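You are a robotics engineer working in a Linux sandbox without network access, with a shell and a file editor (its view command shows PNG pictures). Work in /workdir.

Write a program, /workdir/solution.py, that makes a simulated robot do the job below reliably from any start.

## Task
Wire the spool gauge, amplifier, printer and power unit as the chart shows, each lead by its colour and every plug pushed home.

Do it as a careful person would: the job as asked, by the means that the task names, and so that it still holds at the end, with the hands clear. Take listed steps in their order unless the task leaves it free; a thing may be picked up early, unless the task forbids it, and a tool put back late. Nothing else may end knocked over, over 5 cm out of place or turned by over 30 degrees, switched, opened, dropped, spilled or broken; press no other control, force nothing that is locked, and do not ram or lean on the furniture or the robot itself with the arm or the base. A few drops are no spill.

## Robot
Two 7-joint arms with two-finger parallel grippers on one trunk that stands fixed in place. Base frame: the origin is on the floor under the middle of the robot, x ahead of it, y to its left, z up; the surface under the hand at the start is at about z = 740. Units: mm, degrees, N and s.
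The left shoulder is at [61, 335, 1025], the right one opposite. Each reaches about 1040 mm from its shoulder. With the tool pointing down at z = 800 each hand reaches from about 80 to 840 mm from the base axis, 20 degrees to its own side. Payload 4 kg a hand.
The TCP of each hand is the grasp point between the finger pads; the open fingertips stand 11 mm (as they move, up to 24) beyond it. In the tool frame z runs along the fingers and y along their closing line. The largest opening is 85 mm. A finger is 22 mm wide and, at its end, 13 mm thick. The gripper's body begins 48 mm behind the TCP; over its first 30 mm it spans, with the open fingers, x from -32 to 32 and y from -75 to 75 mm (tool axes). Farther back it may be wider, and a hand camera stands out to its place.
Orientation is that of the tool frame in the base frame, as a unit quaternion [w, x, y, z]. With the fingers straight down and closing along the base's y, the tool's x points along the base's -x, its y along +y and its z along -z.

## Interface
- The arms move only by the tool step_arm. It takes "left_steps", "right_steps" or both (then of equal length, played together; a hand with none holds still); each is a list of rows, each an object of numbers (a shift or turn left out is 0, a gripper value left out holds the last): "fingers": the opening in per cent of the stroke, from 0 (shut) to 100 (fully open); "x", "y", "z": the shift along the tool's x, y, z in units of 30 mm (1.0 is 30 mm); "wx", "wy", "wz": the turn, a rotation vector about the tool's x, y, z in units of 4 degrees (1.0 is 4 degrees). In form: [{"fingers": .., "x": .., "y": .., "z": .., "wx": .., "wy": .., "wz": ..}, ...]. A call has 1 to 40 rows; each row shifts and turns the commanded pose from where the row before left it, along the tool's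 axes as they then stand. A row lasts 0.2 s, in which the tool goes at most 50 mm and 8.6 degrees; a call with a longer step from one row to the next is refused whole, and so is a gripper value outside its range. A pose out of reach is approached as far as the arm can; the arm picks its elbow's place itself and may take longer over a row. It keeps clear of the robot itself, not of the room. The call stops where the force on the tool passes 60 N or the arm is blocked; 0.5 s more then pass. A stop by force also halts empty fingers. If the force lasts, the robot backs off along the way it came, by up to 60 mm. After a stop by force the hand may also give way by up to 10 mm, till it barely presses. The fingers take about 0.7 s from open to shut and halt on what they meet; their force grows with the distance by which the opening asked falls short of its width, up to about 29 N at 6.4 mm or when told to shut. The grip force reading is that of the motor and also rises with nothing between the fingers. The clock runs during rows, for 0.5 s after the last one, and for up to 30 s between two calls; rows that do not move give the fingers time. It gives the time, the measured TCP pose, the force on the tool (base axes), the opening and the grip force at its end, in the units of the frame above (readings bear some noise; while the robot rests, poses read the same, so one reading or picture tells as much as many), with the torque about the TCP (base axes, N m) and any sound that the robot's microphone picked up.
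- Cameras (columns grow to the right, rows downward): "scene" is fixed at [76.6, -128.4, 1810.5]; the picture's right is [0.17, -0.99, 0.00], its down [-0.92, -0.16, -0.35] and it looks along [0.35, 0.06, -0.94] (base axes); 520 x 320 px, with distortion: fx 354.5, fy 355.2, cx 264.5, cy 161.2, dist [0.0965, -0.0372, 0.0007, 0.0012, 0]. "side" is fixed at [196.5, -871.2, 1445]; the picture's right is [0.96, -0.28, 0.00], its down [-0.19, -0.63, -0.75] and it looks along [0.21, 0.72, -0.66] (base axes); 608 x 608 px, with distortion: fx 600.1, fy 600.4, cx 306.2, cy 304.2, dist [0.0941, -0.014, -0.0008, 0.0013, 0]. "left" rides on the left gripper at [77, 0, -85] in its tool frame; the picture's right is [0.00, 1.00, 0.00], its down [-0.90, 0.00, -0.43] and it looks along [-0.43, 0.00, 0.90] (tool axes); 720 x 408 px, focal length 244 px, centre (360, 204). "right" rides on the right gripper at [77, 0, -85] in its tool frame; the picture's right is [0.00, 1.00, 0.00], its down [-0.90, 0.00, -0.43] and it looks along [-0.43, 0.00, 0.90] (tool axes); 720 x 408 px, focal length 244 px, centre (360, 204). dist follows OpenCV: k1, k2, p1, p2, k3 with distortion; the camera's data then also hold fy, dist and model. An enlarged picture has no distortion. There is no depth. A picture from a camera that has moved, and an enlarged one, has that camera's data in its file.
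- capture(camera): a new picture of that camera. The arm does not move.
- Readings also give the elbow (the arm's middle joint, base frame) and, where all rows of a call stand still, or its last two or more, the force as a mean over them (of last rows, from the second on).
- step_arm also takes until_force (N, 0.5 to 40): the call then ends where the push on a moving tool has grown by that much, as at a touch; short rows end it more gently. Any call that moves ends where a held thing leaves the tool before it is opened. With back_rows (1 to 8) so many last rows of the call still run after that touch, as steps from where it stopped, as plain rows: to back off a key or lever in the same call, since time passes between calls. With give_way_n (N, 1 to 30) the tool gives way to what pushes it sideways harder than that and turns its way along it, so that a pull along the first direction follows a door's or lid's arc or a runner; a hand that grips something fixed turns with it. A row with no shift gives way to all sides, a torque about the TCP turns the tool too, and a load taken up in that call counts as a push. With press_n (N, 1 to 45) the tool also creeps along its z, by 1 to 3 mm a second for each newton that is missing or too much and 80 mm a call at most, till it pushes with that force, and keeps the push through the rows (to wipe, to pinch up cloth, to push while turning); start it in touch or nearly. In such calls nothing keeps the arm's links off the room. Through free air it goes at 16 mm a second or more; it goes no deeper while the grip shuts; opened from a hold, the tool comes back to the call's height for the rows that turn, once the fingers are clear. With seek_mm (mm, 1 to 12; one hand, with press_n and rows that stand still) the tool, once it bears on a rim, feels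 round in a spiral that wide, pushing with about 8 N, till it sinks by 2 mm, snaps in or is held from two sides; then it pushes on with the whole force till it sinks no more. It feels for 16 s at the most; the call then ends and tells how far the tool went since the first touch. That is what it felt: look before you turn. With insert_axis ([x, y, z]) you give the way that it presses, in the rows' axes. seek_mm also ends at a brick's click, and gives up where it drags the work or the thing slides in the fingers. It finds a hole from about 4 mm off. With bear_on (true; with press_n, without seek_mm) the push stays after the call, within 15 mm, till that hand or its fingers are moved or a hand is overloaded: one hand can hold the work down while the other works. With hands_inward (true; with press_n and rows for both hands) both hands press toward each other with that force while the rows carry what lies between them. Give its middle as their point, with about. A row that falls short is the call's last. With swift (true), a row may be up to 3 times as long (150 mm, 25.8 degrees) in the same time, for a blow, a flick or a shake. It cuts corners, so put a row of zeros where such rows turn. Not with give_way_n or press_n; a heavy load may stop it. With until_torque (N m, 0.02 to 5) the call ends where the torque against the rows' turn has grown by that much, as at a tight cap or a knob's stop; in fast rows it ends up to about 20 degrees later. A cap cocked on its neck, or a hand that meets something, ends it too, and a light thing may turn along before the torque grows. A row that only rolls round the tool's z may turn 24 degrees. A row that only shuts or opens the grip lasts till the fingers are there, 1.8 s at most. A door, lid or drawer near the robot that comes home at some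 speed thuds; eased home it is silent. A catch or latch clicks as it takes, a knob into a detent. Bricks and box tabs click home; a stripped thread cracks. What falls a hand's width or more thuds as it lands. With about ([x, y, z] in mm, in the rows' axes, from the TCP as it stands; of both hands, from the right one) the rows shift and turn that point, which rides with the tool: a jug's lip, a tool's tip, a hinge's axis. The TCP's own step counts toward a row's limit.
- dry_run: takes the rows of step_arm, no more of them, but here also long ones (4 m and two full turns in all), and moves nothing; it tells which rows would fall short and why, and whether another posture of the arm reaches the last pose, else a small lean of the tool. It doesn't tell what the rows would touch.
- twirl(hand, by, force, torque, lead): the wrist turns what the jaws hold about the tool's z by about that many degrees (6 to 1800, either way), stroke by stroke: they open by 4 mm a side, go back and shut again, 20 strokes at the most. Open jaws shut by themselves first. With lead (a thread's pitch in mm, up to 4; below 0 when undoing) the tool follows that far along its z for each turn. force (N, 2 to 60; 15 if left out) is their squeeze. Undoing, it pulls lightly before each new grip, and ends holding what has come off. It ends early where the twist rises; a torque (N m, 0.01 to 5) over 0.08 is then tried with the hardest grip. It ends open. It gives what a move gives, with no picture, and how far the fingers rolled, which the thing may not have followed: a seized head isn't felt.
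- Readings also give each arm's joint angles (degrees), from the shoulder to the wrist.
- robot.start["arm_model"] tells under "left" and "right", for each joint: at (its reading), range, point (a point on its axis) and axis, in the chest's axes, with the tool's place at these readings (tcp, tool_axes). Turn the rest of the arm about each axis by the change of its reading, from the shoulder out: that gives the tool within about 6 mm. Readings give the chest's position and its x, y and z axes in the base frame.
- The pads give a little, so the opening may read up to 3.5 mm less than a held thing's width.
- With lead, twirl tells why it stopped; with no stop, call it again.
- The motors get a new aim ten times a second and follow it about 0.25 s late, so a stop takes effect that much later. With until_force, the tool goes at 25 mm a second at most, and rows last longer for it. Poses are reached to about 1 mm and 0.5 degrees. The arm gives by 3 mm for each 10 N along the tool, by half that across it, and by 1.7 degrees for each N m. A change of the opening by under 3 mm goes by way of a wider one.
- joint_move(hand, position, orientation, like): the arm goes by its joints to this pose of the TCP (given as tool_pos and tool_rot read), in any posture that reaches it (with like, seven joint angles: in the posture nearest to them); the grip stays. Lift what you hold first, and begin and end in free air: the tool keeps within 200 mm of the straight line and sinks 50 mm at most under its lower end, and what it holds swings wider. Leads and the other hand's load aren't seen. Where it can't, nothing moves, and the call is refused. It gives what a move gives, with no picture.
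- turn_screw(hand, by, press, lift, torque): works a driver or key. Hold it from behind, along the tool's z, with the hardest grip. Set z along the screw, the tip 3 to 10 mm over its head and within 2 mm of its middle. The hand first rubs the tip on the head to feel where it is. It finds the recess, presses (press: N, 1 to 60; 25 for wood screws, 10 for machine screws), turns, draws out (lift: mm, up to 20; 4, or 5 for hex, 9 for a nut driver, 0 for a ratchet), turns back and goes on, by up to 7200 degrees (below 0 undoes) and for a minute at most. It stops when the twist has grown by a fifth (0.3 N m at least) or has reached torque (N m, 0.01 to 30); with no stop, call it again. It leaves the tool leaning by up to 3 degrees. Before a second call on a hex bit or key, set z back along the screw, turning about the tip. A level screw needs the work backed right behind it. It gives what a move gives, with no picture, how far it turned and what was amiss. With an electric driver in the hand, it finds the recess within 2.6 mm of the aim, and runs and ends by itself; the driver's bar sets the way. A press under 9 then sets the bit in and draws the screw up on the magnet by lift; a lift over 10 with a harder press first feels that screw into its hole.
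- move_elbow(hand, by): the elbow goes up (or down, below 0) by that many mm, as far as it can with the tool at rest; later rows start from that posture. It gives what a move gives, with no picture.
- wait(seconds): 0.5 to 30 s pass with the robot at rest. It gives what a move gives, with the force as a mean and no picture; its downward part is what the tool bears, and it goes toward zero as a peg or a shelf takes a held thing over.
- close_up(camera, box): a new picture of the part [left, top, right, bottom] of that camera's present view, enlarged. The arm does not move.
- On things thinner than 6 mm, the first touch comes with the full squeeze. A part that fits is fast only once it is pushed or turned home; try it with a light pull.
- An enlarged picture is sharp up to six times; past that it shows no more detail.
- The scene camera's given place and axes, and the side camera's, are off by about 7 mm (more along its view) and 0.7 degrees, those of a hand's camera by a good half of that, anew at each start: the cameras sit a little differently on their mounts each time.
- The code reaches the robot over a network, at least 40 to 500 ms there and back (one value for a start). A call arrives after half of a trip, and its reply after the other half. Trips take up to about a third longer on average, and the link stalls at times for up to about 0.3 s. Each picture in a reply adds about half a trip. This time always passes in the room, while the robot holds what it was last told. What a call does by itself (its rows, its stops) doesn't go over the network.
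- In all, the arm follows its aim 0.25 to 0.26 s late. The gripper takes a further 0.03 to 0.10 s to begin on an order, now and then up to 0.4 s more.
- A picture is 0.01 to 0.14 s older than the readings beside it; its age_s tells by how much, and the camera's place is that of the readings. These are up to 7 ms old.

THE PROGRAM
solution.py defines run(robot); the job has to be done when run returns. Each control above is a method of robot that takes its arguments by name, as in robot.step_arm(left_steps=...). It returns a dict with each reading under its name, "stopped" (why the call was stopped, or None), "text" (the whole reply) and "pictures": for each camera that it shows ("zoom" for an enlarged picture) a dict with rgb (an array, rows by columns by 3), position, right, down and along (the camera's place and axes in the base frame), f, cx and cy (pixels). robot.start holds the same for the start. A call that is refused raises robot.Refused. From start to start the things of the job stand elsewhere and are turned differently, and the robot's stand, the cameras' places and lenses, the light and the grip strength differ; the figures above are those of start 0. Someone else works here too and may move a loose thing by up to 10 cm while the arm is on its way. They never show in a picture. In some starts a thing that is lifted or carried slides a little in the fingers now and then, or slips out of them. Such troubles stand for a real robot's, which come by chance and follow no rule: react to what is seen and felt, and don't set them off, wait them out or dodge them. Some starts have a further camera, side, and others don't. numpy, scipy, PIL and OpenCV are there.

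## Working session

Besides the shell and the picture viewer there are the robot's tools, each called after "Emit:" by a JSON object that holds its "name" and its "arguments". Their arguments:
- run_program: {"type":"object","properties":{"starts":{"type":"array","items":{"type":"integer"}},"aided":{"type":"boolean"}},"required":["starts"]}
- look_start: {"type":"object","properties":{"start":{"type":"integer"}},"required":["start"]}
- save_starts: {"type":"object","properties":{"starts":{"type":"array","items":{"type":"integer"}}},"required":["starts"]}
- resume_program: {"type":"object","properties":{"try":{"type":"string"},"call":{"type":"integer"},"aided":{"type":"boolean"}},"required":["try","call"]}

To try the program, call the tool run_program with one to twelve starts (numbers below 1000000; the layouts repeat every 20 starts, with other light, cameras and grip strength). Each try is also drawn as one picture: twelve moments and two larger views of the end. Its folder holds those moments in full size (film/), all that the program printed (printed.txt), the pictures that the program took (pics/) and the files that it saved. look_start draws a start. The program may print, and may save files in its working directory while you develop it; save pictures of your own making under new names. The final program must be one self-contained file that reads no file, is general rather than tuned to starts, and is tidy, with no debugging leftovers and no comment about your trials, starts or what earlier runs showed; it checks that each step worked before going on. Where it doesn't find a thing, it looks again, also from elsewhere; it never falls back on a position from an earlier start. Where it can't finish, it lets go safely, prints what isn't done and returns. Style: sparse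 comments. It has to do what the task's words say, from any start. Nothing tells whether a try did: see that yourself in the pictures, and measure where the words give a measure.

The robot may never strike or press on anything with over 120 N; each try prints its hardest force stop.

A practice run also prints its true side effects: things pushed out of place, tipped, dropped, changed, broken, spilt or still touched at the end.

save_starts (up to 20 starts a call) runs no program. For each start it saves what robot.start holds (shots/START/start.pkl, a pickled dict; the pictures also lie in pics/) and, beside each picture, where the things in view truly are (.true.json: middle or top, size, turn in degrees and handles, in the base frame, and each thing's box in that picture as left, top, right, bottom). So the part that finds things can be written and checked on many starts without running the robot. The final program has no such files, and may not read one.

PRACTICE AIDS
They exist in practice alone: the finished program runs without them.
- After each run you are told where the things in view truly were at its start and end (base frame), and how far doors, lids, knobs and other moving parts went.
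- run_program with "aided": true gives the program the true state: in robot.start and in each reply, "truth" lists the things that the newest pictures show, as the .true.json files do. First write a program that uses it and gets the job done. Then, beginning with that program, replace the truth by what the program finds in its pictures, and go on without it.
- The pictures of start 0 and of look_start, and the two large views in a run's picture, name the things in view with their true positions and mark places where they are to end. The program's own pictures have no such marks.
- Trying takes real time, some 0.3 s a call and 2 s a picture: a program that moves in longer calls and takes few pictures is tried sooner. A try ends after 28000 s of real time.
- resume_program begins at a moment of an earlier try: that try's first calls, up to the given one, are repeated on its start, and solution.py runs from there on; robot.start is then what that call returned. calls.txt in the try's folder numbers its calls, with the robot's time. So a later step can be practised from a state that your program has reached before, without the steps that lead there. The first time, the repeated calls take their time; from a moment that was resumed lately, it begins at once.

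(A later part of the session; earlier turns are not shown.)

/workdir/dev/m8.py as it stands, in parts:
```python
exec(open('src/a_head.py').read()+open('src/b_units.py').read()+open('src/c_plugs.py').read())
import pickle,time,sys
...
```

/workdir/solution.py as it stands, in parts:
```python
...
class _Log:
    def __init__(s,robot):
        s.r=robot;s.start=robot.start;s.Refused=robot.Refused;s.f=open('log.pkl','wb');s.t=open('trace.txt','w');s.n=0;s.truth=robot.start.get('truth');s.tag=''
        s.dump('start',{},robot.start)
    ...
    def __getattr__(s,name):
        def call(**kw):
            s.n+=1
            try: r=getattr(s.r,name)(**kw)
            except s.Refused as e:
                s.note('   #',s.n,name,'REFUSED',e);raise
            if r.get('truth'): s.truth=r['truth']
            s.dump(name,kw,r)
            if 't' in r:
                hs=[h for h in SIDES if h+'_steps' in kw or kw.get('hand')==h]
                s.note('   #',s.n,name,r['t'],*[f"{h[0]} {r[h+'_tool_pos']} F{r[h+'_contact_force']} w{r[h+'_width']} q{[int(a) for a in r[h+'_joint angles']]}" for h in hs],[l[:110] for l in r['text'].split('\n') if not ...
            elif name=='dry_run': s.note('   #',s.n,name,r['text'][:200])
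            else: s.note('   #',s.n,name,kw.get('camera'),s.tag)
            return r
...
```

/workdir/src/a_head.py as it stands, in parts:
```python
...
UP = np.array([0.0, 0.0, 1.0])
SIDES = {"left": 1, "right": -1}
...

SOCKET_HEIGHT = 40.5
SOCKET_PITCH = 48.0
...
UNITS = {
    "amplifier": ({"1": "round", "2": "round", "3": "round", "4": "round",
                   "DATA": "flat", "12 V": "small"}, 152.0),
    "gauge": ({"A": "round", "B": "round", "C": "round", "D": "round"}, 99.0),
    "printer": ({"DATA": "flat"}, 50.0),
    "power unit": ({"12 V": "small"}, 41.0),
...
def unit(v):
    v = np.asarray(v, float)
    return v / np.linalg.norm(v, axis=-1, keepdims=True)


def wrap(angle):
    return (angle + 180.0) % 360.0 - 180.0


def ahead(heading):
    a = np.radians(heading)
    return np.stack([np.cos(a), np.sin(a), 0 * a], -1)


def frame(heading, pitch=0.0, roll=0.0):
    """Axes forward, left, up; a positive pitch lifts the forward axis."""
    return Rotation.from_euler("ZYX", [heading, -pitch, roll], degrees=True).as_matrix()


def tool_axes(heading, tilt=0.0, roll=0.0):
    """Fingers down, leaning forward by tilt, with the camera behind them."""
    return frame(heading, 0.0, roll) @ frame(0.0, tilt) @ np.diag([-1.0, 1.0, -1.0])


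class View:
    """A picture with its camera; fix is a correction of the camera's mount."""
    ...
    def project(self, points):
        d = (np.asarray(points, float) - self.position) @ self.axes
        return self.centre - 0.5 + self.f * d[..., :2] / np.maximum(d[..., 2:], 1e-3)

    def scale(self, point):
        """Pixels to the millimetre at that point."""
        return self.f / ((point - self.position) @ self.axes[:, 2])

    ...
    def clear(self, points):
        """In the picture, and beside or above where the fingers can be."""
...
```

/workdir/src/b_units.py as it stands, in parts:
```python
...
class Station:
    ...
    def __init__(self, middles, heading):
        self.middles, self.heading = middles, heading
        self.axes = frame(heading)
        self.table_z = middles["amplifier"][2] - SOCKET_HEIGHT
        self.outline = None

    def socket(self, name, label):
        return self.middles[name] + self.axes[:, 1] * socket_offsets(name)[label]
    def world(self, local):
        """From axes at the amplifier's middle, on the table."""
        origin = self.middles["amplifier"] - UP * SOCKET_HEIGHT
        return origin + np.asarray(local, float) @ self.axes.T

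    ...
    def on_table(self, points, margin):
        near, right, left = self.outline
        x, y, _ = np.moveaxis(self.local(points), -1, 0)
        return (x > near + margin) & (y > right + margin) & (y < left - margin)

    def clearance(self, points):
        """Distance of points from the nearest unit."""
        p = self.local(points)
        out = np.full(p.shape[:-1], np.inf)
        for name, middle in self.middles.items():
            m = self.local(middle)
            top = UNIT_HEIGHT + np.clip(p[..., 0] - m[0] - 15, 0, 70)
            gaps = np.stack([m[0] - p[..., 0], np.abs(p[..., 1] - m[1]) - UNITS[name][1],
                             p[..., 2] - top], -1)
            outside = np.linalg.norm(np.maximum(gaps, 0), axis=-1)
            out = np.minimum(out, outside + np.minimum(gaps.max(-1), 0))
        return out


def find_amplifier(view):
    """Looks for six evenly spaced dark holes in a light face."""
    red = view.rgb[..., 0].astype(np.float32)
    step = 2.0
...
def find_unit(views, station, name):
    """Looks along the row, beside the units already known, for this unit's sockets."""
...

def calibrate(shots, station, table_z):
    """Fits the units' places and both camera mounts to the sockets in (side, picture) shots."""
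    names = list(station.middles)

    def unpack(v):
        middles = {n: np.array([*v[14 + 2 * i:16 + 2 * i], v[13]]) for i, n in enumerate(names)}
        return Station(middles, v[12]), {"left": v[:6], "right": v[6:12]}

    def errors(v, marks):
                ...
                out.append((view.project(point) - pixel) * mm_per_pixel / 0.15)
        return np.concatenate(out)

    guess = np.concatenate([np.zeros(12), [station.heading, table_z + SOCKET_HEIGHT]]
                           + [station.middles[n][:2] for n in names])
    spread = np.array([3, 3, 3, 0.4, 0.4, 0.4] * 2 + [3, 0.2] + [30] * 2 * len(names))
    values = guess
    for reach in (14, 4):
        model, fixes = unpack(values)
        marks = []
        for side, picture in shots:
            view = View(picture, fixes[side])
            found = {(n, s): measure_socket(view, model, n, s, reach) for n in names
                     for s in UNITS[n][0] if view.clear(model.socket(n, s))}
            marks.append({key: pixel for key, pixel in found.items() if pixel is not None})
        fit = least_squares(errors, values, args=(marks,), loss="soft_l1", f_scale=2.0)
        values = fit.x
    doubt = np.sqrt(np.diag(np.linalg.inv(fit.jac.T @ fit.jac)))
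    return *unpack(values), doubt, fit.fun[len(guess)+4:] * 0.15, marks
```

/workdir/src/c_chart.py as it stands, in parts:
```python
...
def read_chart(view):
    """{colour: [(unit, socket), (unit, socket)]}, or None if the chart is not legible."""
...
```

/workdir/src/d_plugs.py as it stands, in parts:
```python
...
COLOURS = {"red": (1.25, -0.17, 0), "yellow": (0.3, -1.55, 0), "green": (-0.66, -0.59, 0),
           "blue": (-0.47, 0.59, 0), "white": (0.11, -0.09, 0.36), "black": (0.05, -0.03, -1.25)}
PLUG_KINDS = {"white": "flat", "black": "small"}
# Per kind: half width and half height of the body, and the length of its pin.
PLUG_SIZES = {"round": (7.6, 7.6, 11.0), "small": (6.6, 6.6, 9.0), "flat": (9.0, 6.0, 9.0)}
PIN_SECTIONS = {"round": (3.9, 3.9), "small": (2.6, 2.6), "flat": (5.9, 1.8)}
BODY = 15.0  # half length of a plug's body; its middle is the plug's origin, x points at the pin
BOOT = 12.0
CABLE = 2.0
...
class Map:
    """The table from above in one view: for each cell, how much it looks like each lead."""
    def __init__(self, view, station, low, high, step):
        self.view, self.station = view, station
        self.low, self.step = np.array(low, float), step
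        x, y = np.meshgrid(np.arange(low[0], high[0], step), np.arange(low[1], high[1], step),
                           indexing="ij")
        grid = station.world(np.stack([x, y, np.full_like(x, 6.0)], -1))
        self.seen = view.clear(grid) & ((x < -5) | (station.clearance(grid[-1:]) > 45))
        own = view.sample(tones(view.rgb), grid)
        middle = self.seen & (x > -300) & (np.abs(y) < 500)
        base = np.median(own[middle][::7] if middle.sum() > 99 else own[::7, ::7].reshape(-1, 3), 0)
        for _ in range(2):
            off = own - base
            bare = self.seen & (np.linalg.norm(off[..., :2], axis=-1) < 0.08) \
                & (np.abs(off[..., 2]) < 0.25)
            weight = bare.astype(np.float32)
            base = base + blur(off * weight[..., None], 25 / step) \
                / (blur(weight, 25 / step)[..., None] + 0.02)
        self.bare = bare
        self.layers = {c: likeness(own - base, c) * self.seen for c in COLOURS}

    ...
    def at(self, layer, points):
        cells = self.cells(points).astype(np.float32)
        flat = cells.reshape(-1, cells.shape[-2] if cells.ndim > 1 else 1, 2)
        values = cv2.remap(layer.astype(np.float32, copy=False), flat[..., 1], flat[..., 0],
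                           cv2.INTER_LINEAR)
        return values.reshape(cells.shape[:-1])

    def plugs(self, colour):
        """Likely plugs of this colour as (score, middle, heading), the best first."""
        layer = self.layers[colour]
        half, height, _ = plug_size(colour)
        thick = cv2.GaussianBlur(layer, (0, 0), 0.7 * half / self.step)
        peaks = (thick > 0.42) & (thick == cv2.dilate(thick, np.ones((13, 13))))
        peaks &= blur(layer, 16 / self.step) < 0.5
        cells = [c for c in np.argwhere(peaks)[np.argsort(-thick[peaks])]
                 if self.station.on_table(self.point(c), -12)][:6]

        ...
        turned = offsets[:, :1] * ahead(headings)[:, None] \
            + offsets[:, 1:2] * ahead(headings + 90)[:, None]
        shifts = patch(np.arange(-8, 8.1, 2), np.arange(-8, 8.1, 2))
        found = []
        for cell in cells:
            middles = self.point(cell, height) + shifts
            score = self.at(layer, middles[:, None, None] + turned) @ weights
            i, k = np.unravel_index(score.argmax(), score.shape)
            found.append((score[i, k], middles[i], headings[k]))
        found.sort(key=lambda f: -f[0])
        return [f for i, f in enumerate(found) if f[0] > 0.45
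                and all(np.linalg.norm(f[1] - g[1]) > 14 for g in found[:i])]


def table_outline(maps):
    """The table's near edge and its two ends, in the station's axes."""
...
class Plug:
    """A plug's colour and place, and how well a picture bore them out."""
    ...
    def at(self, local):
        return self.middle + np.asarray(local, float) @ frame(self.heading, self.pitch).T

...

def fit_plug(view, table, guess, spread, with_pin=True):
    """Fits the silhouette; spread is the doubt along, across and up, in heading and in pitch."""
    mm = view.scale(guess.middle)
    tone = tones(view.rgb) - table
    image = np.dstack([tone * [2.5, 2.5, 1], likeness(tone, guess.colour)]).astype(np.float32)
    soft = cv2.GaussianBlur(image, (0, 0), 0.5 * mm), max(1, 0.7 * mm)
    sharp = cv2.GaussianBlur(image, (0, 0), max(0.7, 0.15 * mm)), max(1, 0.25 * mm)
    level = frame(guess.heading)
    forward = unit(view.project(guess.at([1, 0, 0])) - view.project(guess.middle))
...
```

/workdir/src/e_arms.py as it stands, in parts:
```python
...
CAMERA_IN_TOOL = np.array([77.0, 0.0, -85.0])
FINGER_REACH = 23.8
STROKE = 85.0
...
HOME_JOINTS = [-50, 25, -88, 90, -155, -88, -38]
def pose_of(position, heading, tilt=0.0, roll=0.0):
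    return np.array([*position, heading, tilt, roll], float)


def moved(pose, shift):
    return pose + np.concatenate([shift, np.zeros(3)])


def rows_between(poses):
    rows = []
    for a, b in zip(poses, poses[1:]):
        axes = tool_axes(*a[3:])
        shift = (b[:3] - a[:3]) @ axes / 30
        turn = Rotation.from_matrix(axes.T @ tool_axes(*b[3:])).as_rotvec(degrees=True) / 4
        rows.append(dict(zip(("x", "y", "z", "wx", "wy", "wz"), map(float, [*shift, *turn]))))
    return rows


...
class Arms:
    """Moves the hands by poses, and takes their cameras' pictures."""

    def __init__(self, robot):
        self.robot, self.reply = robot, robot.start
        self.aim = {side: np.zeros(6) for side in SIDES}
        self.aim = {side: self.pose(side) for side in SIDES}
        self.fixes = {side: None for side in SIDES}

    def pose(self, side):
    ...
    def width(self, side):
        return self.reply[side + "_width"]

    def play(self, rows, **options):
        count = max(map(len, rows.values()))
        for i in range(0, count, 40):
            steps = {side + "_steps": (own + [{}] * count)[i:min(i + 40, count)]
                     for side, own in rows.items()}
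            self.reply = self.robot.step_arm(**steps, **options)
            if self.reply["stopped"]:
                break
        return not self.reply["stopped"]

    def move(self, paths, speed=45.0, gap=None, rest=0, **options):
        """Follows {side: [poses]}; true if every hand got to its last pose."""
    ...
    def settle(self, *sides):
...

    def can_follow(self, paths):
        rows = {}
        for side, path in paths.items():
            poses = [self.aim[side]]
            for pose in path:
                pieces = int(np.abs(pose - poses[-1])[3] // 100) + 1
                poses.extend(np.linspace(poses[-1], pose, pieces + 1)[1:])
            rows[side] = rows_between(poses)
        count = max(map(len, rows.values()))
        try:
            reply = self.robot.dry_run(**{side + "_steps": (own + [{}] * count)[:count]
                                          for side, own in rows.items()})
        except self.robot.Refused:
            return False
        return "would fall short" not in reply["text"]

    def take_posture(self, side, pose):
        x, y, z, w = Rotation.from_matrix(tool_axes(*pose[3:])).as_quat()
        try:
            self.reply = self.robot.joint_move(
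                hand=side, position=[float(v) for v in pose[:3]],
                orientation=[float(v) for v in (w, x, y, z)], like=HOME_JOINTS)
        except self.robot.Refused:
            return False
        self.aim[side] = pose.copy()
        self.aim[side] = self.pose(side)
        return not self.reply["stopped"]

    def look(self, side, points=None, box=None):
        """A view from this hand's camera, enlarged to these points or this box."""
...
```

```bash
cd /workdir && python3 - <<'EOF'
s=open('src/a_head.py').read()
s=s.replace("SOCKET_HEIGHT = 40.5","SOCKET_HEIGHT = 40.3")
open('src/a_head.py','w').write(s)

s=open('src/b_units.py').read()
s=s.replace('''        self.outline = None
''','''        self.outline = None
        self.taken = set()
''')
s=s.replace('''        """Distance of points from the nearest unit."""''','''        """Distance of points from the nearest unit or plug in a socket."""''')
s=s.replace('''            out = np.minimum(out, outside + np.minimum(gaps.max(-1), 0))
        return out
''','''            out = np.minimum(out, outside + np.minimum(gaps.max(-1), 0))
        for key in self.taken:
            off = p - self.local(self.socket(*key))
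            off[..., 0] -= np.clip(off[..., 0], -36, 0)
            out = np.minimum(out, np.linalg.norm(off, axis=-1) - 8)
        return out
''')
open('src/b_units.py','w').write(s)

s=open('src/d_plugs.py').read()
s=s.replace('"round": (7.6, 7.6, 11.0), "small": (6.6, 6.6, 9.0)','"round": (7.7, 7.5, 11.0), "small": (6.7, 6.6, 9.0)')
s=s.replace('''        self.seen = view.clear(grid) & ((x < -5) | (station.clearance(grid[-1:]) > 45))''','''        on_face = station.world(np.stack([0 * y[:1], y[:1], 0 * y[:1]], -1))
        self.seen = view.clear(grid) & ((x < -5) | (station.clearance(on_face) > 45))''')
s=s.replace('''        base = np.median(own[middle][::7] if middle.sum() > 99 else own[::7, ::7].reshape(-1, 3), 0)
''','''        base = np.median(own[middle][::7] if middle.sum() > 99 else own[::7, ::7].reshape(-1, 3), 0)
        self.table = base
''')
s=s.replace('''        """Likely plugs of this colour as (score, middle, heading), the best first."""''','''        """Likely plugs of this colour, the best first."""''')
s=s.replace('''            found.append((score[i, k], middles[i], headings[k]))
        found.sort(key=lambda f: -f[0])
        return [f for i, f in enumerate(found) if f[0] > 0.45
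                and all(np.linalg.norm(f[1] - g[1]) > 14 for g in found[:i])]
''','''            found.append(Plug(colour, middles[i], headings[k], score=score[i, k]))
        return distinct([plug for plug in found if plug.score > 0.45], 14)


def distinct(plugs, distance):
    plugs = sorted(plugs, key=lambda plug: -plug.score)
    return [a for i, a in enumerate(plugs)
            if all(np.linalg.norm(a.middle - b.middle) > distance for b in plugs[:i])]
''')
s+='''

class Survey:
    """The whole table, from the maps of both hands."""

    def __init__(self, maps):
        self.maps, self.grid, self.station = maps, maps[0], maps[0].station
        self.layers = {c: np.max([m.layers[c] for m in maps], 0) for c in COLOURS}

    def others(self, colour):
        return np.max([layer for c, layer in self.layers.items() if c != colour], 0)

    def plugs(self, colour):
        return distinct([plug for m in self.maps for plug in m.plugs(colour)], 22)

    def trace(self, colour, start, heading, length):
        """Points 6 mm apart along the cable, from start on, as far as it can be followed."""
        own, others = self.layers[colour], self.others(colour)
        own = cv2.GaussianBlur(own, (0, 0), 1)
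        turns = np.arange(-36, 37, 3)
        points, blind = [np.asarray(start, float)], 0
        while len(points) * 6 < length and blind < 6:
            rays = points[-1] + ahead(heading + turns)[:, None] * np.arange(4, 25, 2)[:, None]
            seen = self.grid.at(own, rays)
            score = np.maximum(seen, 0.3 * self.grid.at(others, rays)).mean(1) - 1e-4 * turns ** 2
            best = score.argmax()
            blind = blind + 1 if seen[best, :3].max() < 0.3 else 0
            heading += turns[best]
            points.append(points[-1] + 6 * ahead(heading))
            if not self.station.on_table(points[-1], -5) and self.station.on_table(points[-2], -5):
                break
        return np.array(points[:len(points) - blind])

    def free_spot(self, near, colour=None):
        """A place close to near with room for a plug and for the fingers around it."""
        taken = self.others(colour) > 0.4
        room = ndimage.distance_transform_edt(~taken)[::4, ::4] * self.grid.step
        cells = np.stack(np.indices(room.shape), -1) * 4
        local = self.grid.low + cells * self.grid.step
        points = self.station.world(np.insert(local, 2, 0, -1))
        score = 5 * np.minimum(room, 30) - np.linalg.norm((points - near)[..., :2], axis=-1)
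        score[(local[..., 0] > -95) | ~self.station.on_table(points, 60)] = -np.inf
        return points[np.unravel_index(score.argmax(), score.shape)]
'''
open('src/d_plugs.py','w').write(s)

s=open('src/e_arms.py').read()
s=s.replace("FINGER_REACH = 23.8","FINGER_REACH = 23.7\nFINGER_HALF_WIDTH = 11.0")
s=s.replace('''def rows_between''','''def tip_drop(tilt):
    """How far the lowest corner of the fingers lies under the TCP."""
    return FINGER_REACH * np.cos(np.radians(tilt)) + FINGER_HALF_WIDTH * np.sin(np.radians(tilt))


def hand_points(pose, gap):
    """Corners of the fingers, their links, the gripper's body and the camera."""
    corners = [(FINGER_HALF_WIDTH, gap / 2 + 13, FINGER_REACH), (14, gap / 2 + 22, 0),
               (14, gap / 2 + 33, -27), (20, 20, -22), (12, 56, -50), (12, 64, -68), (38, 40, -75)]
    points = [(x * a, y * b, z) for x, y, z in corners for a in (-1, 1) for b in (-1, 0, 1)]
    points += [CAMERA_IN_TOOL + [20, y, 10] for y in (-25, 25)]
    return pose[:3] + np.array(points) @ tool_axes(*pose[3:]).T


def rows_between''')
s=s.replace('''    def play(self''','''    def heard(self, sound):
        return sound in str(self.reply.get("heard"))

    def play(self''')
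s=s.replace('''    def can_follow''','''    def press(self, side, direction, force, seek):
        """Feels for a hole along this direction and pushes in."""
        axis = direction @ tool_axes(*self.aim[side][3:])
        self.play({side: [{}] * 3}, press_n=force, seek_mm=seek, insert_axis=axis.tolist())
        self.aim[side] = self.pose(side)

    def can_follow''')
open('src/e_arms.py','w').write(s)
EOF
cat > src/f_job.py <<'EOF'


# --------------------------------------------------------------------- job

TILT = 8.0  # the lean keeps the fingers' links off a unit's face
GRIP_BACK = 4.0  # the pads hold a plug this far behind its middle
GRIP_HEIGHT = tip_drop(TILT) + 0.8
OVER_CABLE = 2 * CABLE
TRAVEL_HEIGHT = 125.0
CARRY_HEIGHT = 100.0
GRIP_WIDTHS = {"round": 14.8, "small": 12.9, "flat": 18.1}
WATCH_PLACES = {"left": (-190, 330, 355), "right": (-190, -290, 355)}
MOST_ROUNDS = 60


class CannotFinish(Exception):
    pass


def other(side):
    return "left" if side == "right" else "right"


def heading_of(vector):
    return np.degrees(np.arctan2(vector[..., 1], vector[..., 0]))


class Hold:
    """How a plug sits in a hand."""

    def __init__(self, plug, pose):
        self.colour = plug.colour
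        self.offset = (plug.middle - pose[:3]) @ tool_axes(*pose[3:])
        self.offset[1] = 0
        self.level_tilt = pose[4] - plug.pitch

    def plug(self, pose):
        return Plug(self.colour, pose[:3] + tool_axes(*pose[3:]) @ self.offset, pose[3],
                    pose[4] - self.level_tilt)

    def pose(self, middle, heading):
        tilt = np.clip(self.level_tilt, 3, 22)
        return pose_of(middle - tool_axes(heading, tilt) @ self.offset, heading, tilt)


class Wiring:
    def __init__(self, robot):
        self.arms = Arms(robot)
        self.station = self.survey = None
        self.wiring = {}
        self.table_tones = {}
        self.seated = {}  # socket: (hand that looked, the plug's place along its axis)
        self.setbacks = dict.fromkeys(COLOURS, 0)
        self.snags = []  # plugs whose pick failed where they lay
        self.phantoms = []  # what looked like a plug from afar only

    def run(self):
        self.turn_wrists_over()
        self.find_units()
        self.read_wiring()
        for _ in range(MOST_ROUNDS):
            if self.open_sockets():
                self.next_step()
            elif self.inspect_all():
                return
        raise CannotFinish("too many tries")

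    # ---- getting to know the room

    def turn_wrists_over(self):
        for x, y, z in [(390, 300, 1120), (430, 380, 1100), (360, 440, 1140), (470, 300, 1080)] * 2:
            poses = {side: pose_of([x, y * sign, z], 0) for side, sign in SIDES.items()}
            waiting = [side for side in SIDES if not self.arms.in_posture(side)]
            if waiting:
                self.arms.move({side: [poses[side]] for side in SIDES}, gap=STROKE, rest=1)
            for side in waiting:
                self.arms.take_posture(side, poses[side])

    def camera_pose(self, target, heading, back=170.0, up=170.0, tilt=29.0):
        """Puts the camera behind and above this place in the row of sockets."""
        heading += self.station.heading
        camera = self.station.world([0, target, SOCKET_HEIGHT + up]) - ahead(heading) * back
        return pose_of(camera - tool_axes(heading, tilt) @ CAMERA_IN_TOOL, heading, tilt)

    def shoot_row(self, targets, heading, **stand):
        self.arms.move({s: [self.camera_pose(targets[s], heading, **stand)] for s in SIDES}, rest=1)
        self.arms.settle(*SIDES)
        return [(s, self.arms.look(s, box=[120, 10, 600, 282]).picture) for s in SIDES]

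    def find_amplifier(self):
        for side, x, y in [("right", 430, -200), ("right", 350, -120), ("left", 430, 150),
                           ("right", 500, -300), ("left", 350, 300)]:
            away = pose_of([390, 420 * SIDES[other(side)], 1120], 0)
            self.arms.move({side: [pose_of([x, y, 1080], 0, 22)], other(side): [away]}, rest=1)
            station = find_amplifier(self.arms.look(side))
            if station:
                return station
        raise CannotFinish("the amplifier was not found")

    def find_units(self):
        station = self.station = self.find_amplifier()
        shots = []
        for left, right in [(220, -200), (330, -320), (140, -400), (420, -140)]:
            new = self.shoot_row({"left": left, "right": right}, 0, back=200, up=150, tilt=29)
            shots += new
            for name in [n for n in UNITS if n not in station.middles]:
                middle = find_unit([View(picture) for _, picture in new], station, name)
                if middle is not None:
                    station.middles[name] = middle
            if len(station.middles) == len(UNITS):
                break
        else:
            raise CannotFinish("not every unit was found")
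        row = station.local(list(station.middles.values()))[:, 1]
        for heading in (-35, 35):
            shots += self.shoot_row({"left": row.max() - 30, "right": row.min() + 90}, heading)
        shots += self.shoot_row({"left": 130, "right": row.min() + 30}, 0)
        self.watch()
        self.station.outline = table_outline(self.survey.maps)
        self.station, self.arms.fixes = calibrate(shots, station, self.feel_table())
        self.watch()
        self.station.outline = table_outline(self.survey.maps)

    def feel_table(self):
        """The table's height, from touching a bare place."""
        for y in (-330, -200, -450):
            spot = self.survey.free_spot(self.station.world([-170, y, 0]))
            pose = pose_of(spot + UP * tip_drop(TILT), self.station.heading, TILT)
            self.arms.move({"right": [moved(pose, UP * 100), moved(pose, UP * 20)]}, gap=24, rest=1)
            touched = not self.arms.move({"right": [moved(pose, -UP * 20)]}, speed=3, until_force=4)
            height = self.arms.pose("right")[2] - tip_drop(TILT)
            self.arms.move({"right": [moved(pose, UP * 100)]})
            if touched:
                return height
        raise CannotFinish("the table was not felt")

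    def read_wiring(self):
        chart = self.station.world([[x, y, z] for x, z in ((150, 60), (280, 300))
                                    for y in (-230, 230)])
        for side, place, tilt in [("right", (-110, 0, 340), 44), ("right", (-150, -50, 340), 40),
                                  ("left", (-110, 30, 340), 42), ("right", (-70, 0, 380), 38)]:
            pose = pose_of(self.station.world(place), self.station.heading, tilt)
            self.arms.move({side: [pose], other(side): [self.aside(other(side))]},
                           gap=STROKE, rest=1)
            self.wiring = read_chart(self.arms.look(side, chart)) or {}
            if self.wiring:
                return
        raise CannotFinish("the chart could not be read")

    def watch_pose(self, side):
        return pose_of(self.station.world(WATCH_PLACES[side]), self.station.heading)

    def aside(self, side):
        return pose_of([400, 520 * SIDES[side], self.station.table_z + 355], 0)

    def watch(self, shift=(0, 0, 0)):
        self.arms.move({s: [moved(self.watch_pose(s), shift)] for s in SIDES}, rest=2)
        maps = [Map(self.arms.look(s, box=[130, 0, 590, 240]), self.station,
                    (-400, -700), (0, 700), 1.25) for s in SIDES]
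        self.table_tones = {side: m.table for side, m in zip(SIDES, maps)}
        self.survey = Survey(maps)

    # ---- choosing what to do

    def open_sockets(self, colour=None):
        return [key for c, keys in self.wiring.items() for key in keys
                if key not in self.seated and colour in (None, c)]

    def loose_plugs(self, colour):
        """(plug, socket) pairs for the loose ends of this lead that are in sight."""
        sockets = self.open_sockets(colour)
        if not sockets:
            return []
        plugs = [p for p in self.survey.plugs(colour) if not among(p, self.phantoms)]
        plugs = plugs[:len(sockets)]
        far = [[np.sum((p.middle - self.station.socket(*key)) ** 2) for key in sockets]
               for p in plugs]
        pairs = zip(*linear_sum_assignment(np.reshape(far, (len(plugs), len(sockets)))))
        return [(plugs[i], sockets[k]) for i, k in pairs]

    def has_room(self, pose, gap):
        return self.station.clearance(hand_points(pose, gap)).min() > 2

    def rank(self, plug):
        """Plugs close to the units go first, then those that other leads would come to cover."""
        x, y, _ = self.station.local(plug.middle)
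        cramped = not self.has_room(self.grip_pose(plug), open_gap(plug))
        return np.hypot(x + 80, y * 0.6) + 500 * (1 - plug.score) \
            + 150 * self.setbacks[plug.colour] - 600 * cramped

    def next_step(self):
        for shift in [(0, 0, 0), (50, 90, -60), (-40, -110, 0)]:
            self.watch(shift)
            jobs = [job for colour in self.wiring for job in self.loose_plugs(colour)]
            if jobs:
                plug, key = min(jobs, key=lambda job: self.rank(job[0]))
                if not self.connect(plug, key):
                    self.setbacks[plug.colour] += 1
                return
        colour = min((c for c in self.wiring if self.open_sockets(c)), key=self.setbacks.get)
        self.setbacks[colour] += 1
        self.fetch_lost_end(colour)

    def reach(self, heading, poses_for, sides):
        """The first (hand, heading) with which all these poses can be reached, or None."""
        heading = self.station.heading + wrap(heading - self.station.heading)
        headings = [heading] + [heading - 360 * np.sign(heading)] * bool(abs(heading) > 110)
        for turned in headings:
            for side in sides:
                if self.arms.can_follow({side: poses_for(turned),
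                                         other(side): [self.aside(other(side))]}):
                    return side, turned
        return None

    def sides_for(self, *points):
        return sorted(SIDES, key=lambda side: -SIDES[side] * np.mean(points, 0)[1])

    def go_over(self, side, pose, gap):
        """Brings this hand over the pose at travel height, and the other one out of the way."""
        paths = {side: [self.raised(pose)], other(side): [self.aside(other(side))]}
        if self.arms.aim[other(side)][1] * SIDES[side] > -200:
            self.arms.move({other(side): paths[other(side)]})
        return self.arms.move(paths, gap=gap, rest=2)

    def raised(self, pose, height=TRAVEL_HEIGHT):
        return moved(pose, UP * (self.station.table_z + height - pose[2]))

    def let_go(self, side, gap):
        self.arms.grip(side, gap)
        pose = self.arms.aim[side]
        self.arms.move({side: [moved(pose, UP * 20), self.raised(pose, 140)]}, speed=35, rest=1)

    # ---- picking a plug up

    def grip_pose(self, plug, heading=None):
        heading = plug.heading if heading is None else heading
        back = GRIP_BACK + (GRIP_HEIGHT - plug.height) * np.tan(np.radians(TILT))
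        return self.raised(pose_of(plug.middle - ahead(heading) * back, heading, TILT), GRIP_HEIGHT)

    def connect(self, plug, key):
        """One try at getting this plug into its socket, or at least to a better place."""
        socket = self.station.socket(*key)
        end = pose_of(socket + UP * 18 - self.station.axes[:, 0] * 15, self.station.heading, TILT)

        def picking(heading):
            grip = self.grip_pose(plug, heading)
            return [self.raised(grip), grip, self.raised(grip)]

        for _ in range(3):
            if among(plug, self.snags) or not self.has_room(self.grip_pose(plug), open_gap(plug)):
                break
            sides = self.sides_for(plug.middle, socket)
            direct = self.reach(plug.heading, lambda h: picking(h) + [end], sides)
            plan = direct or self.reach(plug.heading, picking, sides)
            if not plan:
                break
            side, heading = plan
            self.go_over(side, moved(self.grip_pose(plug, heading), ahead(heading) * 20),
                         open_gap(plug))
            seen, near = self.look_closely(side, plug)
            if seen is None:
                self.phantoms.append(plug)
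                return False
            turn = wrap(seen.heading - heading)
            settled = np.linalg.norm(seen.middle - plug.middle) < 20 and abs(turn) < 25
            plug = seen
            plug.heading = heading + turn
            if not settled or not self.has_room(self.grip_pose(plug), open_gap(plug)):
                continue
            lift = finger_lift(near, plug)
            if lift is None:
                break
            hold = self.pick(side, plug, lift)
            if hold is None:
                self.snags.append(plug)
                return False
            if direct:
                return self.deliver(side, hold, key)
            self.put_down(side, hold, self.station.world([-170, 0, 0]) * [1, 0, 1])
            return False
        self.shift_lead(plug)
        return False

    def look_closely(self, side, guess):
        """The plug as the hand above it sees it (or None), and a map of what lies around it."""
        view = self.arms.look(side, guess.at([[x, y, 0] for x in (-55, 55) for y in (-60, 60)]))
        centre = self.station.local(guess.middle)[:2]
        near = Map(view, self.station, centre - 90, centre + 90, 0.5)
        rough = [p for p in near.plugs(guess.colour)
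                 if np.linalg.norm(p.middle - guess.middle) < 50][:1]
        fits = [fit_plug(view, self.table_tones[side],
                         Plug(p.colour, p.middle, p.heading + turn), [4, 2, 0.7, 4, 2])
                for p in rough for turn in (0, 180)]
        if not fits:
            return None, near
        return max(fits, key=lambda plug: plug.score), near

    def lower(self, side, pose):
        """Goes down gently to the pose; gives the height at which the hand came to rest over it."""
        self.arms.move({side: [self.raised(pose, 100), moved(pose, UP * 25)]}, speed=35, rest=1)
        if not self.arms.move({side: [pose]}, speed=4, until_force=4):
            self.arms.move({side: [moved(self.arms.aim[side], UP * 0.8)]}, speed=4)
        return self.arms.pose(side)[2] - pose[2]

    def holds(self, side, colour):
        return abs(self.arms.width(side) - GRIP_WIDTHS[PLUG_KINDS.get(colour, "round")]) < 1.1

    def pick(self, side, plug, lift):
        pose = self.grip_pose(plug)
        for height in sorted({lift, OVER_CABLE}):
            if height + self.lower(side, moved(pose, UP * height)) > OVER_CABLE + 1.6:
                break
            self.arms.grip(side, 0)
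            if self.holds(side, plug.colour):
                lying = self.raised(pose_of(plug.middle, 0), plug.height)[:3]
                return Hold(Plug(plug.colour, lying, plug.heading), self.arms.pose(side))
            self.arms.grip(side, open_gap(plug))
        self.let_go(side, open_gap(plug))
        return None

    def carry(self, side, hold, target):
        """Lifts the plug and takes it round in front of the units; true if it is still held."""
        start = self.arms.aim[side]
        top = self.raised(start, CARRY_HEIGHT)
        back = max(0, self.station.local(top[:3])[0] + 80)
        path = [top, moved(top, -self.station.axes[:, 0] * back), target]
        self.arms.move({side: path}, speed=30, rest=2)
        return self.holds(side, hold.colour)

    def put_down(self, side, hold, near):
        spot = self.survey.free_spot(near, hold.colour)
        plug = hold.plug(self.arms.aim[side])
        pose = hold.pose(spot + UP * (plug.height + 1.5), self.station.heading)
        if self.carry(side, hold, self.raised(pose, CARRY_HEIGHT)):
            self.lower(side, pose)
        self.let_go(side, open_gap(plug))

    # ---- plugging in

    def check_hold(self, side, hold):
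        """The hold as the hand's camera shows it, or None if it is no good for plugging in."""
        pose = self.arms.pose(side)
        expected = hold.plug(pose)
        view = self.arms.look(side, expected.at([[-45, -15, 0], [50, 15, 0]]))
        seen = fit_plug(view, self.table_tones[side], expected, [3, 1, 1.5, 1, 4])
        ends = [[-BODY, 0, 0], [BODY, 0, 0]]
        shifts = view.project(seen.at(ends)) - view.project(expected.at(ends))
        if np.abs(shifts[:, 1]).max() < 1.3 * view.scale(seen.middle):
            return hold
        hold = Hold(seen, pose)
        return hold if abs(hold.level_tilt - TILT) < 13 and hold.offset[0] < 0 else None

    def deliver(self, side, hold, key):
        socket, axis = self.station.socket(*key), self.station.axes[:, 0]
        plug = hold.plug(self.arms.aim[side])

        def before(distance, height=0.0):
            middle = socket - axis * (BODY + plug.pin + distance) + UP * height
            return hold.pose(middle, self.station.heading)

        held = self.carry(side, hold, before(65, 35))
        for seek in (4, 7):
            checked = held and self.check_hold(side, hold)
            if not checked:
                break
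            hold = checked
            self.arms.move({side: [before(14, 8), before(7)]}, speed=20, rest=1)
            self.arms.move({side: [before(3)]}, speed=6, rest=1)
            if self.holds(side, hold.colour) and self.push_home(side, hold, key, seek):
                self.let_go(side, open_gap(plug))
                return self.confirm(side, hold.colour, key)
            self.arms.move({side: [moved(self.arms.aim[side], -axis * 22), before(65, 35)]},
                           speed=15, rest=2)
            held = self.holds(side, hold.colour)
        if held:
            self.put_down(side, hold, socket - axis * 140)
        else:
            self.let_go(side, open_gap(plug))
        return False

    def push_home(self, side, hold, key, seek):
        """True once the plug is heard to snap in."""
        axis = self.station.axes[:, 0]
        self.arms.press(side, axis, 22, seek)
        if self.arms.heard("snap"):
            return True
        plug = hold.plug(self.arms.pose(side))
        if (plug.at([BODY + plug.pin, 0, 0]) - self.station.socket(*key)) @ axis < 3:
            return False
        self.arms.press(side, axis, 28, 1)
        if self.arms.heard("snap"):
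            return True
        self.arms.grip(side, open_gap(plug))
        self.arms.move({side: [moved(self.arms.aim[side], -axis * 5)]}, speed=6)
        self.arms.grip(side, 0)
        self.arms.press(side, axis, 28, 1)
        return self.arms.heard("snap")

    def look_at_socket(self, side, colour, key):
        """The plug of this colour that stands in the socket, or None."""
        axis, socket = self.station.axes[:, 0], self.station.socket(*key)
        pose = self.raised(pose_of(socket - axis * 30, self.station.heading, TILT), 140)
        self.arms.move({side: [pose]}, rest=2)
        home = Plug(colour, socket - axis * BODY, self.station.heading)
        view = self.arms.look(side, home.at([[-45, -40, 0], [25, 40, 0]]))
        plug = fit_plug(view, self.table_tones[side], home, [4, 1.2, 0.3, 1, 1], with_pin=False)
        return plug if plug.score > 0.55 else None

    def confirm(self, side, colour, key):
        plug = self.look_at_socket(side, colour, key)
        if plug:
            self.seated[key] = side, plug.middle
            self.station.taken.add(key)
        return plug is not None

    def inspect_all(self):
        """Looks at every plug again, and pushes home any that has worked loose."""
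        colours = {key: colour for colour, keys in self.wiring.items() for key in keys}
        axis, sound = self.station.axes[:, 0], True
        for side in SIDES:
            own = [key for key, (hand, _) in self.seated.items() if hand == side]
            self.arms.move({s: [self.aside(s)] for s in SIDES})
            for key in sorted(own, key=lambda k: -SIDES[side] * self.station.socket(*k)[1]):
                plug = self.look_at_socket(side, colours[key], key)
                if plug and (self.seated[key][1] - plug.middle) @ axis < 1.3:
                    continue
                sound = False
                del self.seated[key]
                self.station.taken.discard(key)
                if plug:
                    self.reseat(side, plug, key)
        return sound

    def reseat(self, side, plug, key):
        pose = moved(self.grip_pose(plug), UP * (SOCKET_HEIGHT - plug.height - 2))
        self.arms.grip(side, open_gap(plug))
        self.lower(side, pose)
        self.arms.grip(side, 0)
        hold = Hold(plug, self.arms.pose(side))
        self.arms.move({side: [moved(self.arms.aim[side], -self.station.axes[:, 0] * 22)]}, speed=8)
        self.deliver(side, hold, key)

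    # ---- moving a lead whose plug cannot be gripped

    def shift_lead(self, plug):
        self.snags = [p for p in self.snags if p.colour != plug.colour]
        boot = plug.at([-BODY - 9, 0, 0])
        path = self.survey.trace(plug.colour, boot, plug.heading + 180, 420)
        path = np.concatenate([plug.at([[-x, 0, 0] for x in (0, 6, 12, 18)]), path])
        cramped = self.station.local(plug.middle)[0] > -70
        if not self.tow(plug.colour, path[:22] if cramped else path) and cramped:
            self.rake(path[:30]) or self.tow(plug.colour, path)

    def fetch_lost_end(self, colour):
        """Follows the cable from its seated end, and pulls in what lies beyond the last sight."""
        self.phantoms = [p for p in self.phantoms if p.colour != colour]
        for key in set(self.wiring[colour]) & set(self.seated):
            boot = self.station.socket(*key) - self.station.axes[:, 0] * (2 * BODY + BOOT)
            eye = min((m.view.position for m in self.survey.maps),
                      key=lambda p: np.linalg.norm(p - boot))
            start = eye + (boot - eye) * (eye[2] - self.station.table_z - 6) / (eye[2] - boot[2])
            path = self.survey.trace(colour, start, self.station.heading + 180, 560)
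            self.tow(colour, path[:15:-1])

    def tow(self, colour, path):
        """Grips the cable near the start of the path, and draws that end to a free place."""
        gap, others = 20, self.survey.others(colour)
        pads = np.array([[(x, y, 0) for x in range(-14, 15, 2) for y in range(-24, 25, 2)]], float)
        spots = []
        for i in range(7, len(path) - 2):
            heading = heading_of(path[i - 2] - path[i + 2])
            heading -= 180 * round((heading - self.station.heading) / 180)
            pose = self.raised(pose_of(path[i], heading), FINGER_REACH + 0.8)
            if self.has_room(pose, gap) and self.station.on_table(path[i], 10):
                clutter = self.survey.grid.at(others, path[i] + pads @ frame(heading).T).mean()
                spots.append((6 * i + 1500 * clutter, pose))
        for _, pose in sorted(spots, key=lambda spot: spot[0])[:24:2]:
            pull = unit((pose[:3] - path[0]) * [1, 1, 0])
            shift = (self.survey.free_spot(path[0] + pull * 80, colour) - path[0]) * [1, 1, 0]
            end = moved(pose, shift)
            while not (self.has_room(end, gap) and self.station.on_table(end[:3], 25)) \
                    and np.linalg.norm(end - pose) > 30:
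                end = pose + 0.85 * (end - pose)
            plan = self.reach(pose[3], lambda _: [self.raised(pose), pose, end],
                              self.sides_for(pose[:3]))
            if not plan:
                continue
            side = plan[0]
            self.go_over(side, pose, gap)
            if self.lower(side, pose) < 5 and 1 < self.arms.grip(side, 0) < 9:
                self.arms.move({side: [moved(pose, UP * 25 + pull * 15), moved(end, UP * 25),
                                       moved(end, UP * 4)]}, speed=20, until_force=10)
            self.let_go(side, gap)
            return True
        return False

    def rake(self, path):
        """Sets the shut fingers down between the lead and the units, and draws the lead away."""
        tilt, axis = 22.0, self.station.axes[:, 0]
        axes = tool_axes(self.station.heading, tilt)
        corner = axes @ [FINGER_HALF_WIDTH, 0, FINGER_REACH]
        nearest = -2 * FINGER_HALF_WIDTH * np.cos(np.radians(tilt)) - 2.5
        spots = []
        for i, (x, y, _) in enumerate(self.station.local(path)):
            wanted = x + 4 + np.interp(i, [3, 7], [9, CABLE])
            pose = pose_of(self.station.world([min(wanted + 2, nearest), y, 0]) - corner,
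                           self.station.heading, tilt)
            if self.has_room(moved(pose, UP * 20), 0) and self.has_room(moved(pose, UP * 40), 0):
                spots.append((6 * i + 25 * max(0, wanted - nearest), pose))
        for _, pose in sorted(spots, key=lambda spot: spot[0])[:6]:
            plan = self.reach(pose[3], lambda _: [self.raised(pose), pose], self.sides_for(pose[:3]))
            if not plan:
                continue
            side = plan[0]
            self.go_over(side, pose, 0)
            if self.lower(side, moved(pose, -UP)) < 18:
                down = moved(self.arms.aim[side], -UP * 1.5)
                distance = np.clip(self.station.local(down[:3])[0] + 92, 30, None)
                self.arms.move({side: [down, moved(down, -axis * distance)]}, speed=8)
            self.let_go(side, 0)
            return True
        return False

    # ---- the end

    def withdraw(self):
        for side in SIDES:
            if self.station and self.arms.pose(side)[2] < self.station.table_z + 135:
                self.arms.aim[side] = self.arms.pose(side)
                self.let_go(side, 28)
        if self.station:
            self.arms.move({side: [self.watch_pose(side)] for side in SIDES}, rest=1)


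def open_gap(plug):
    return 2 * plug.half + 9


def among(plug, plugs):
    return any(p.colour == plug.colour and np.linalg.norm(p.middle - plug.middle) < 14
               for p in plugs)


def finger_lift(near, plug):
    """How high the fingers must stay for the cables beside the plug; None if it is covered."""
    def share(layer, xs, ys):
        return near.at(layer, plug.at([[(x, y, 0) for x in xs for y in ys]])).mean()

    along = np.arange(-GRIP_BACK - 14, -GRIP_BACK + 14.1)
    body = np.arange(1 - plug.half, plug.half - 0.9)
    beside = np.arange(plug.half + 1.5, plug.half + 17)
    lift = 0.0
    for colour, layer in near.layers.items():
        own = colour == plug.colour
        for sign in (-1, 1):
            ys = sign * beside[4 if own or colour == "black" else 0:]
            if share(layer, along, ys) < 0.04:
                continue
            thick = cv2.erode(layer, np.ones((15, 15)))
            if share(thick, along, ys) > 0.02 or (not own and share(layer, along, body) > 0.05):
                return None
            lift = OVER_CABLE
    return lift


def run(robot):
    job = Wiring(robot)
    try:
        job.run()
    except (CannotFinish, robot.Refused) as trouble:
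        print("Not finished:", trouble)
        for name, label in job.open_sockets():
            print(f"No plug is home in socket {label} of the {name}.")
    job.withdraw()
EOF
python3 - <<'EOF'
s=open('/workdir/src/e_arms.py').read()
s=s.replace('''    def take_posture''','''    def in_posture(self, side):
        return self.reply[side + "_joint angles"][5] * HOME_JOINTS[5] > 0

    def take_posture''')
open('/workdir/src/e_arms.py','w').write(s)
s=open('/workdir/src/b_units.py').read()
s=s.replace('''    doubt = np.sqrt(np.diag(np.linalg.inv(fit.jac.T @ fit.jac)))
    return *unpack(values), doubt, fit.fun[len(guess)+4:] * 0.15, marks
''','''    model, fixes = unpack(values)
    model.outline = station.outline
    return model, fixes
''')
open('/workdir/src/b_units.py','w').write(s)
EOF
cat > dev/log.py <<'EOF'

# ---- development wrapper
import pickle as _pk, time as _tm, traceback as _tb
np.set_printoptions(precision=1,suppress=True,linewidth=200)
class _Log:
    def __init__(s,robot):
        s.r=robot;s.start=robot.start;s.Refused=robot.Refused;s.f=open('log.pkl','wb');s.t=open('trace.txt','w');s.n=0;s.truth=robot.start.get('truth');s.stack=[''];s.time=0
        s.dump('start',{},robot.start)
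    def dump(s,name,kw,r):
        r2=dict(r);r2['pictures']={k:dict(p,rgb=cv2.imencode('.png',p['rgb'])[1]) for k,p in r.get('pictures',{}).items()}
        _pk.dump((s.n,name,s.stack[-1],kw,r2),s.f);s.f.flush()
    def note(s,*a):
        print(*a,file=s.t,flush=True)
    def __getattr__(s,name):
        def call(**kw):
            s.n+=1
            try: r=getattr(s.r,name)(**kw)
            except s.Refused as e:
                s.note('   #',s.n,name,'REFUSED',e);raise
            if r.get('truth'): s.truth=r['truth']
            s.dump(name,kw,r)
            if 't' in r:
                s.time=r['t']
                hs=[h for h in SIDES if h+'_steps' in kw or kw.get('hand')==h]
                s.note('   #',s.n,name,r['t'],*[f"{h[0]} {r[h+'_tool_pos']} F{r[h+'_contact_force']} w{r[h+'_width']} q{[int(a) for a in r[h+'_joint angles']]}" for h in hs],[l[:110] for l in r['text'].split('\n') if not l.startswith(('left_','right_','t:','chest','left joints','right joints'))] or '')
            elif name=='dry_run': s.note('   #',s.n,name,r['text'][:200].replace('\n',' '))
            else: s.note('   #',s.n,name,kw.get('camera'),s.stack[-1])
            return r
        return call
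def _fmt(a):
    if isinstance(a,Plug): return f'<{a.colour} {a.middle} h{a.heading:.0f} p{a.pitch:.1f} s{a.score:.2f}>'
    if isinstance(a,Hold): return f'<hold {a.offset} lt{a.level_tilt:.1f}>'
    if isinstance(a,Station): return f'<{np.array(list(a.middles.values())).tolist() and np.round(list(a.middles.values()),1).tolist()} h{a.heading:.2f} {a.outline}>'
    if isinstance(a,(tuple,list)): return '('+' '.join(map(_fmt,a))+')'
    if isinstance(a,dict): return '{'+' '.join(f'{k}:{_fmt(v)}' for k,v in a.items())+'}'
    if isinstance(a,np.ndarray): return str(a) if a.size<8 else f'array{a.shape}'
    if isinstance(a,float): return f'{a:.1f}'
    if isinstance(a,(str,int,bool,np.bool_,type(None))): return str(a)
    return ''
def _spy(owner,name,enter=True):
    f=owner[name] if isinstance(owner,dict) else getattr(owner,name)
    def g(*a,**k):
        d='.'*len(LOG.stack)
        if enter:
            LOG.note(d,f'[{LOG.n} {LOG.time:.0f}s]',name,*map(_fmt,a))
            LOG.stack.append(name+' '+next((x.colour for x in a if hasattr(x,'colour')),next((x for x in a if isinstance(x,str) and x in COLOURS),'')))
        try: r=f(*a,**k)
        finally:
            if enter: LOG.stack.pop()
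        if r is not None and not (isinstance(r,list) and not r) or name in('finger_lift','check_hold','look_at_socket','pick'): LOG.note(d,' ',name,'->',_fmt(r),*([_fmt(a[2])] if name=='fit_plug' else []))
        if name in('calibrate',): _pk.dump(([{k:v for k,v in vars(r[0]).items()},r[1]]),open('cal.pkl','wb'))
        return r
    if isinstance(owner,dict): owner[name]=g
    else: setattr(owner,name,g)
for _n in 'find_units shoot_row read_wiring watch connect look_closely pick put_down check_hold deliver push_home look_at_socket inspect_all reseat shift_lead fetch_lost_end tow rake'.split():
    if hasattr(Wiring,_n): _spy(Wiring,_n)
for _n in 'feel_table lower carry loose_plugs'.split(): _spy(Wiring,_n,False)
for _n in 'calibrate finger_lift table_outline read_chart fit_plug'.split(): _spy(globals(),_n,False)
_run=run
def run(robot):
    global LOG
    LOG=_Log(robot)
    try: _run(LOG)
    except Exception: LOG.note(_tb.format_exc());raise
    LOG.note('cpu',_tm.process_time())
EOF
cat > dev/build.sh <<'EOF'
#!/bin/sh
cd /workdir
if [ "$1" = final ]; then cat src/[a-y]_*.py > solution.py; else cat src/[a-y]_*.py $1 dev/log.py > solution.py; fi
python3 -c "exec(compile(open('/workdir/solution.py').read(),'solution.py','exec'))" && wc -l solution.py
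EOF
chmod +x dev/build.sh; dev/build.sh; python3 -m pyflakes solution.py 2>&1 | head
```

```text
1417 solution.py
python3.13: No module named pyflakes
```

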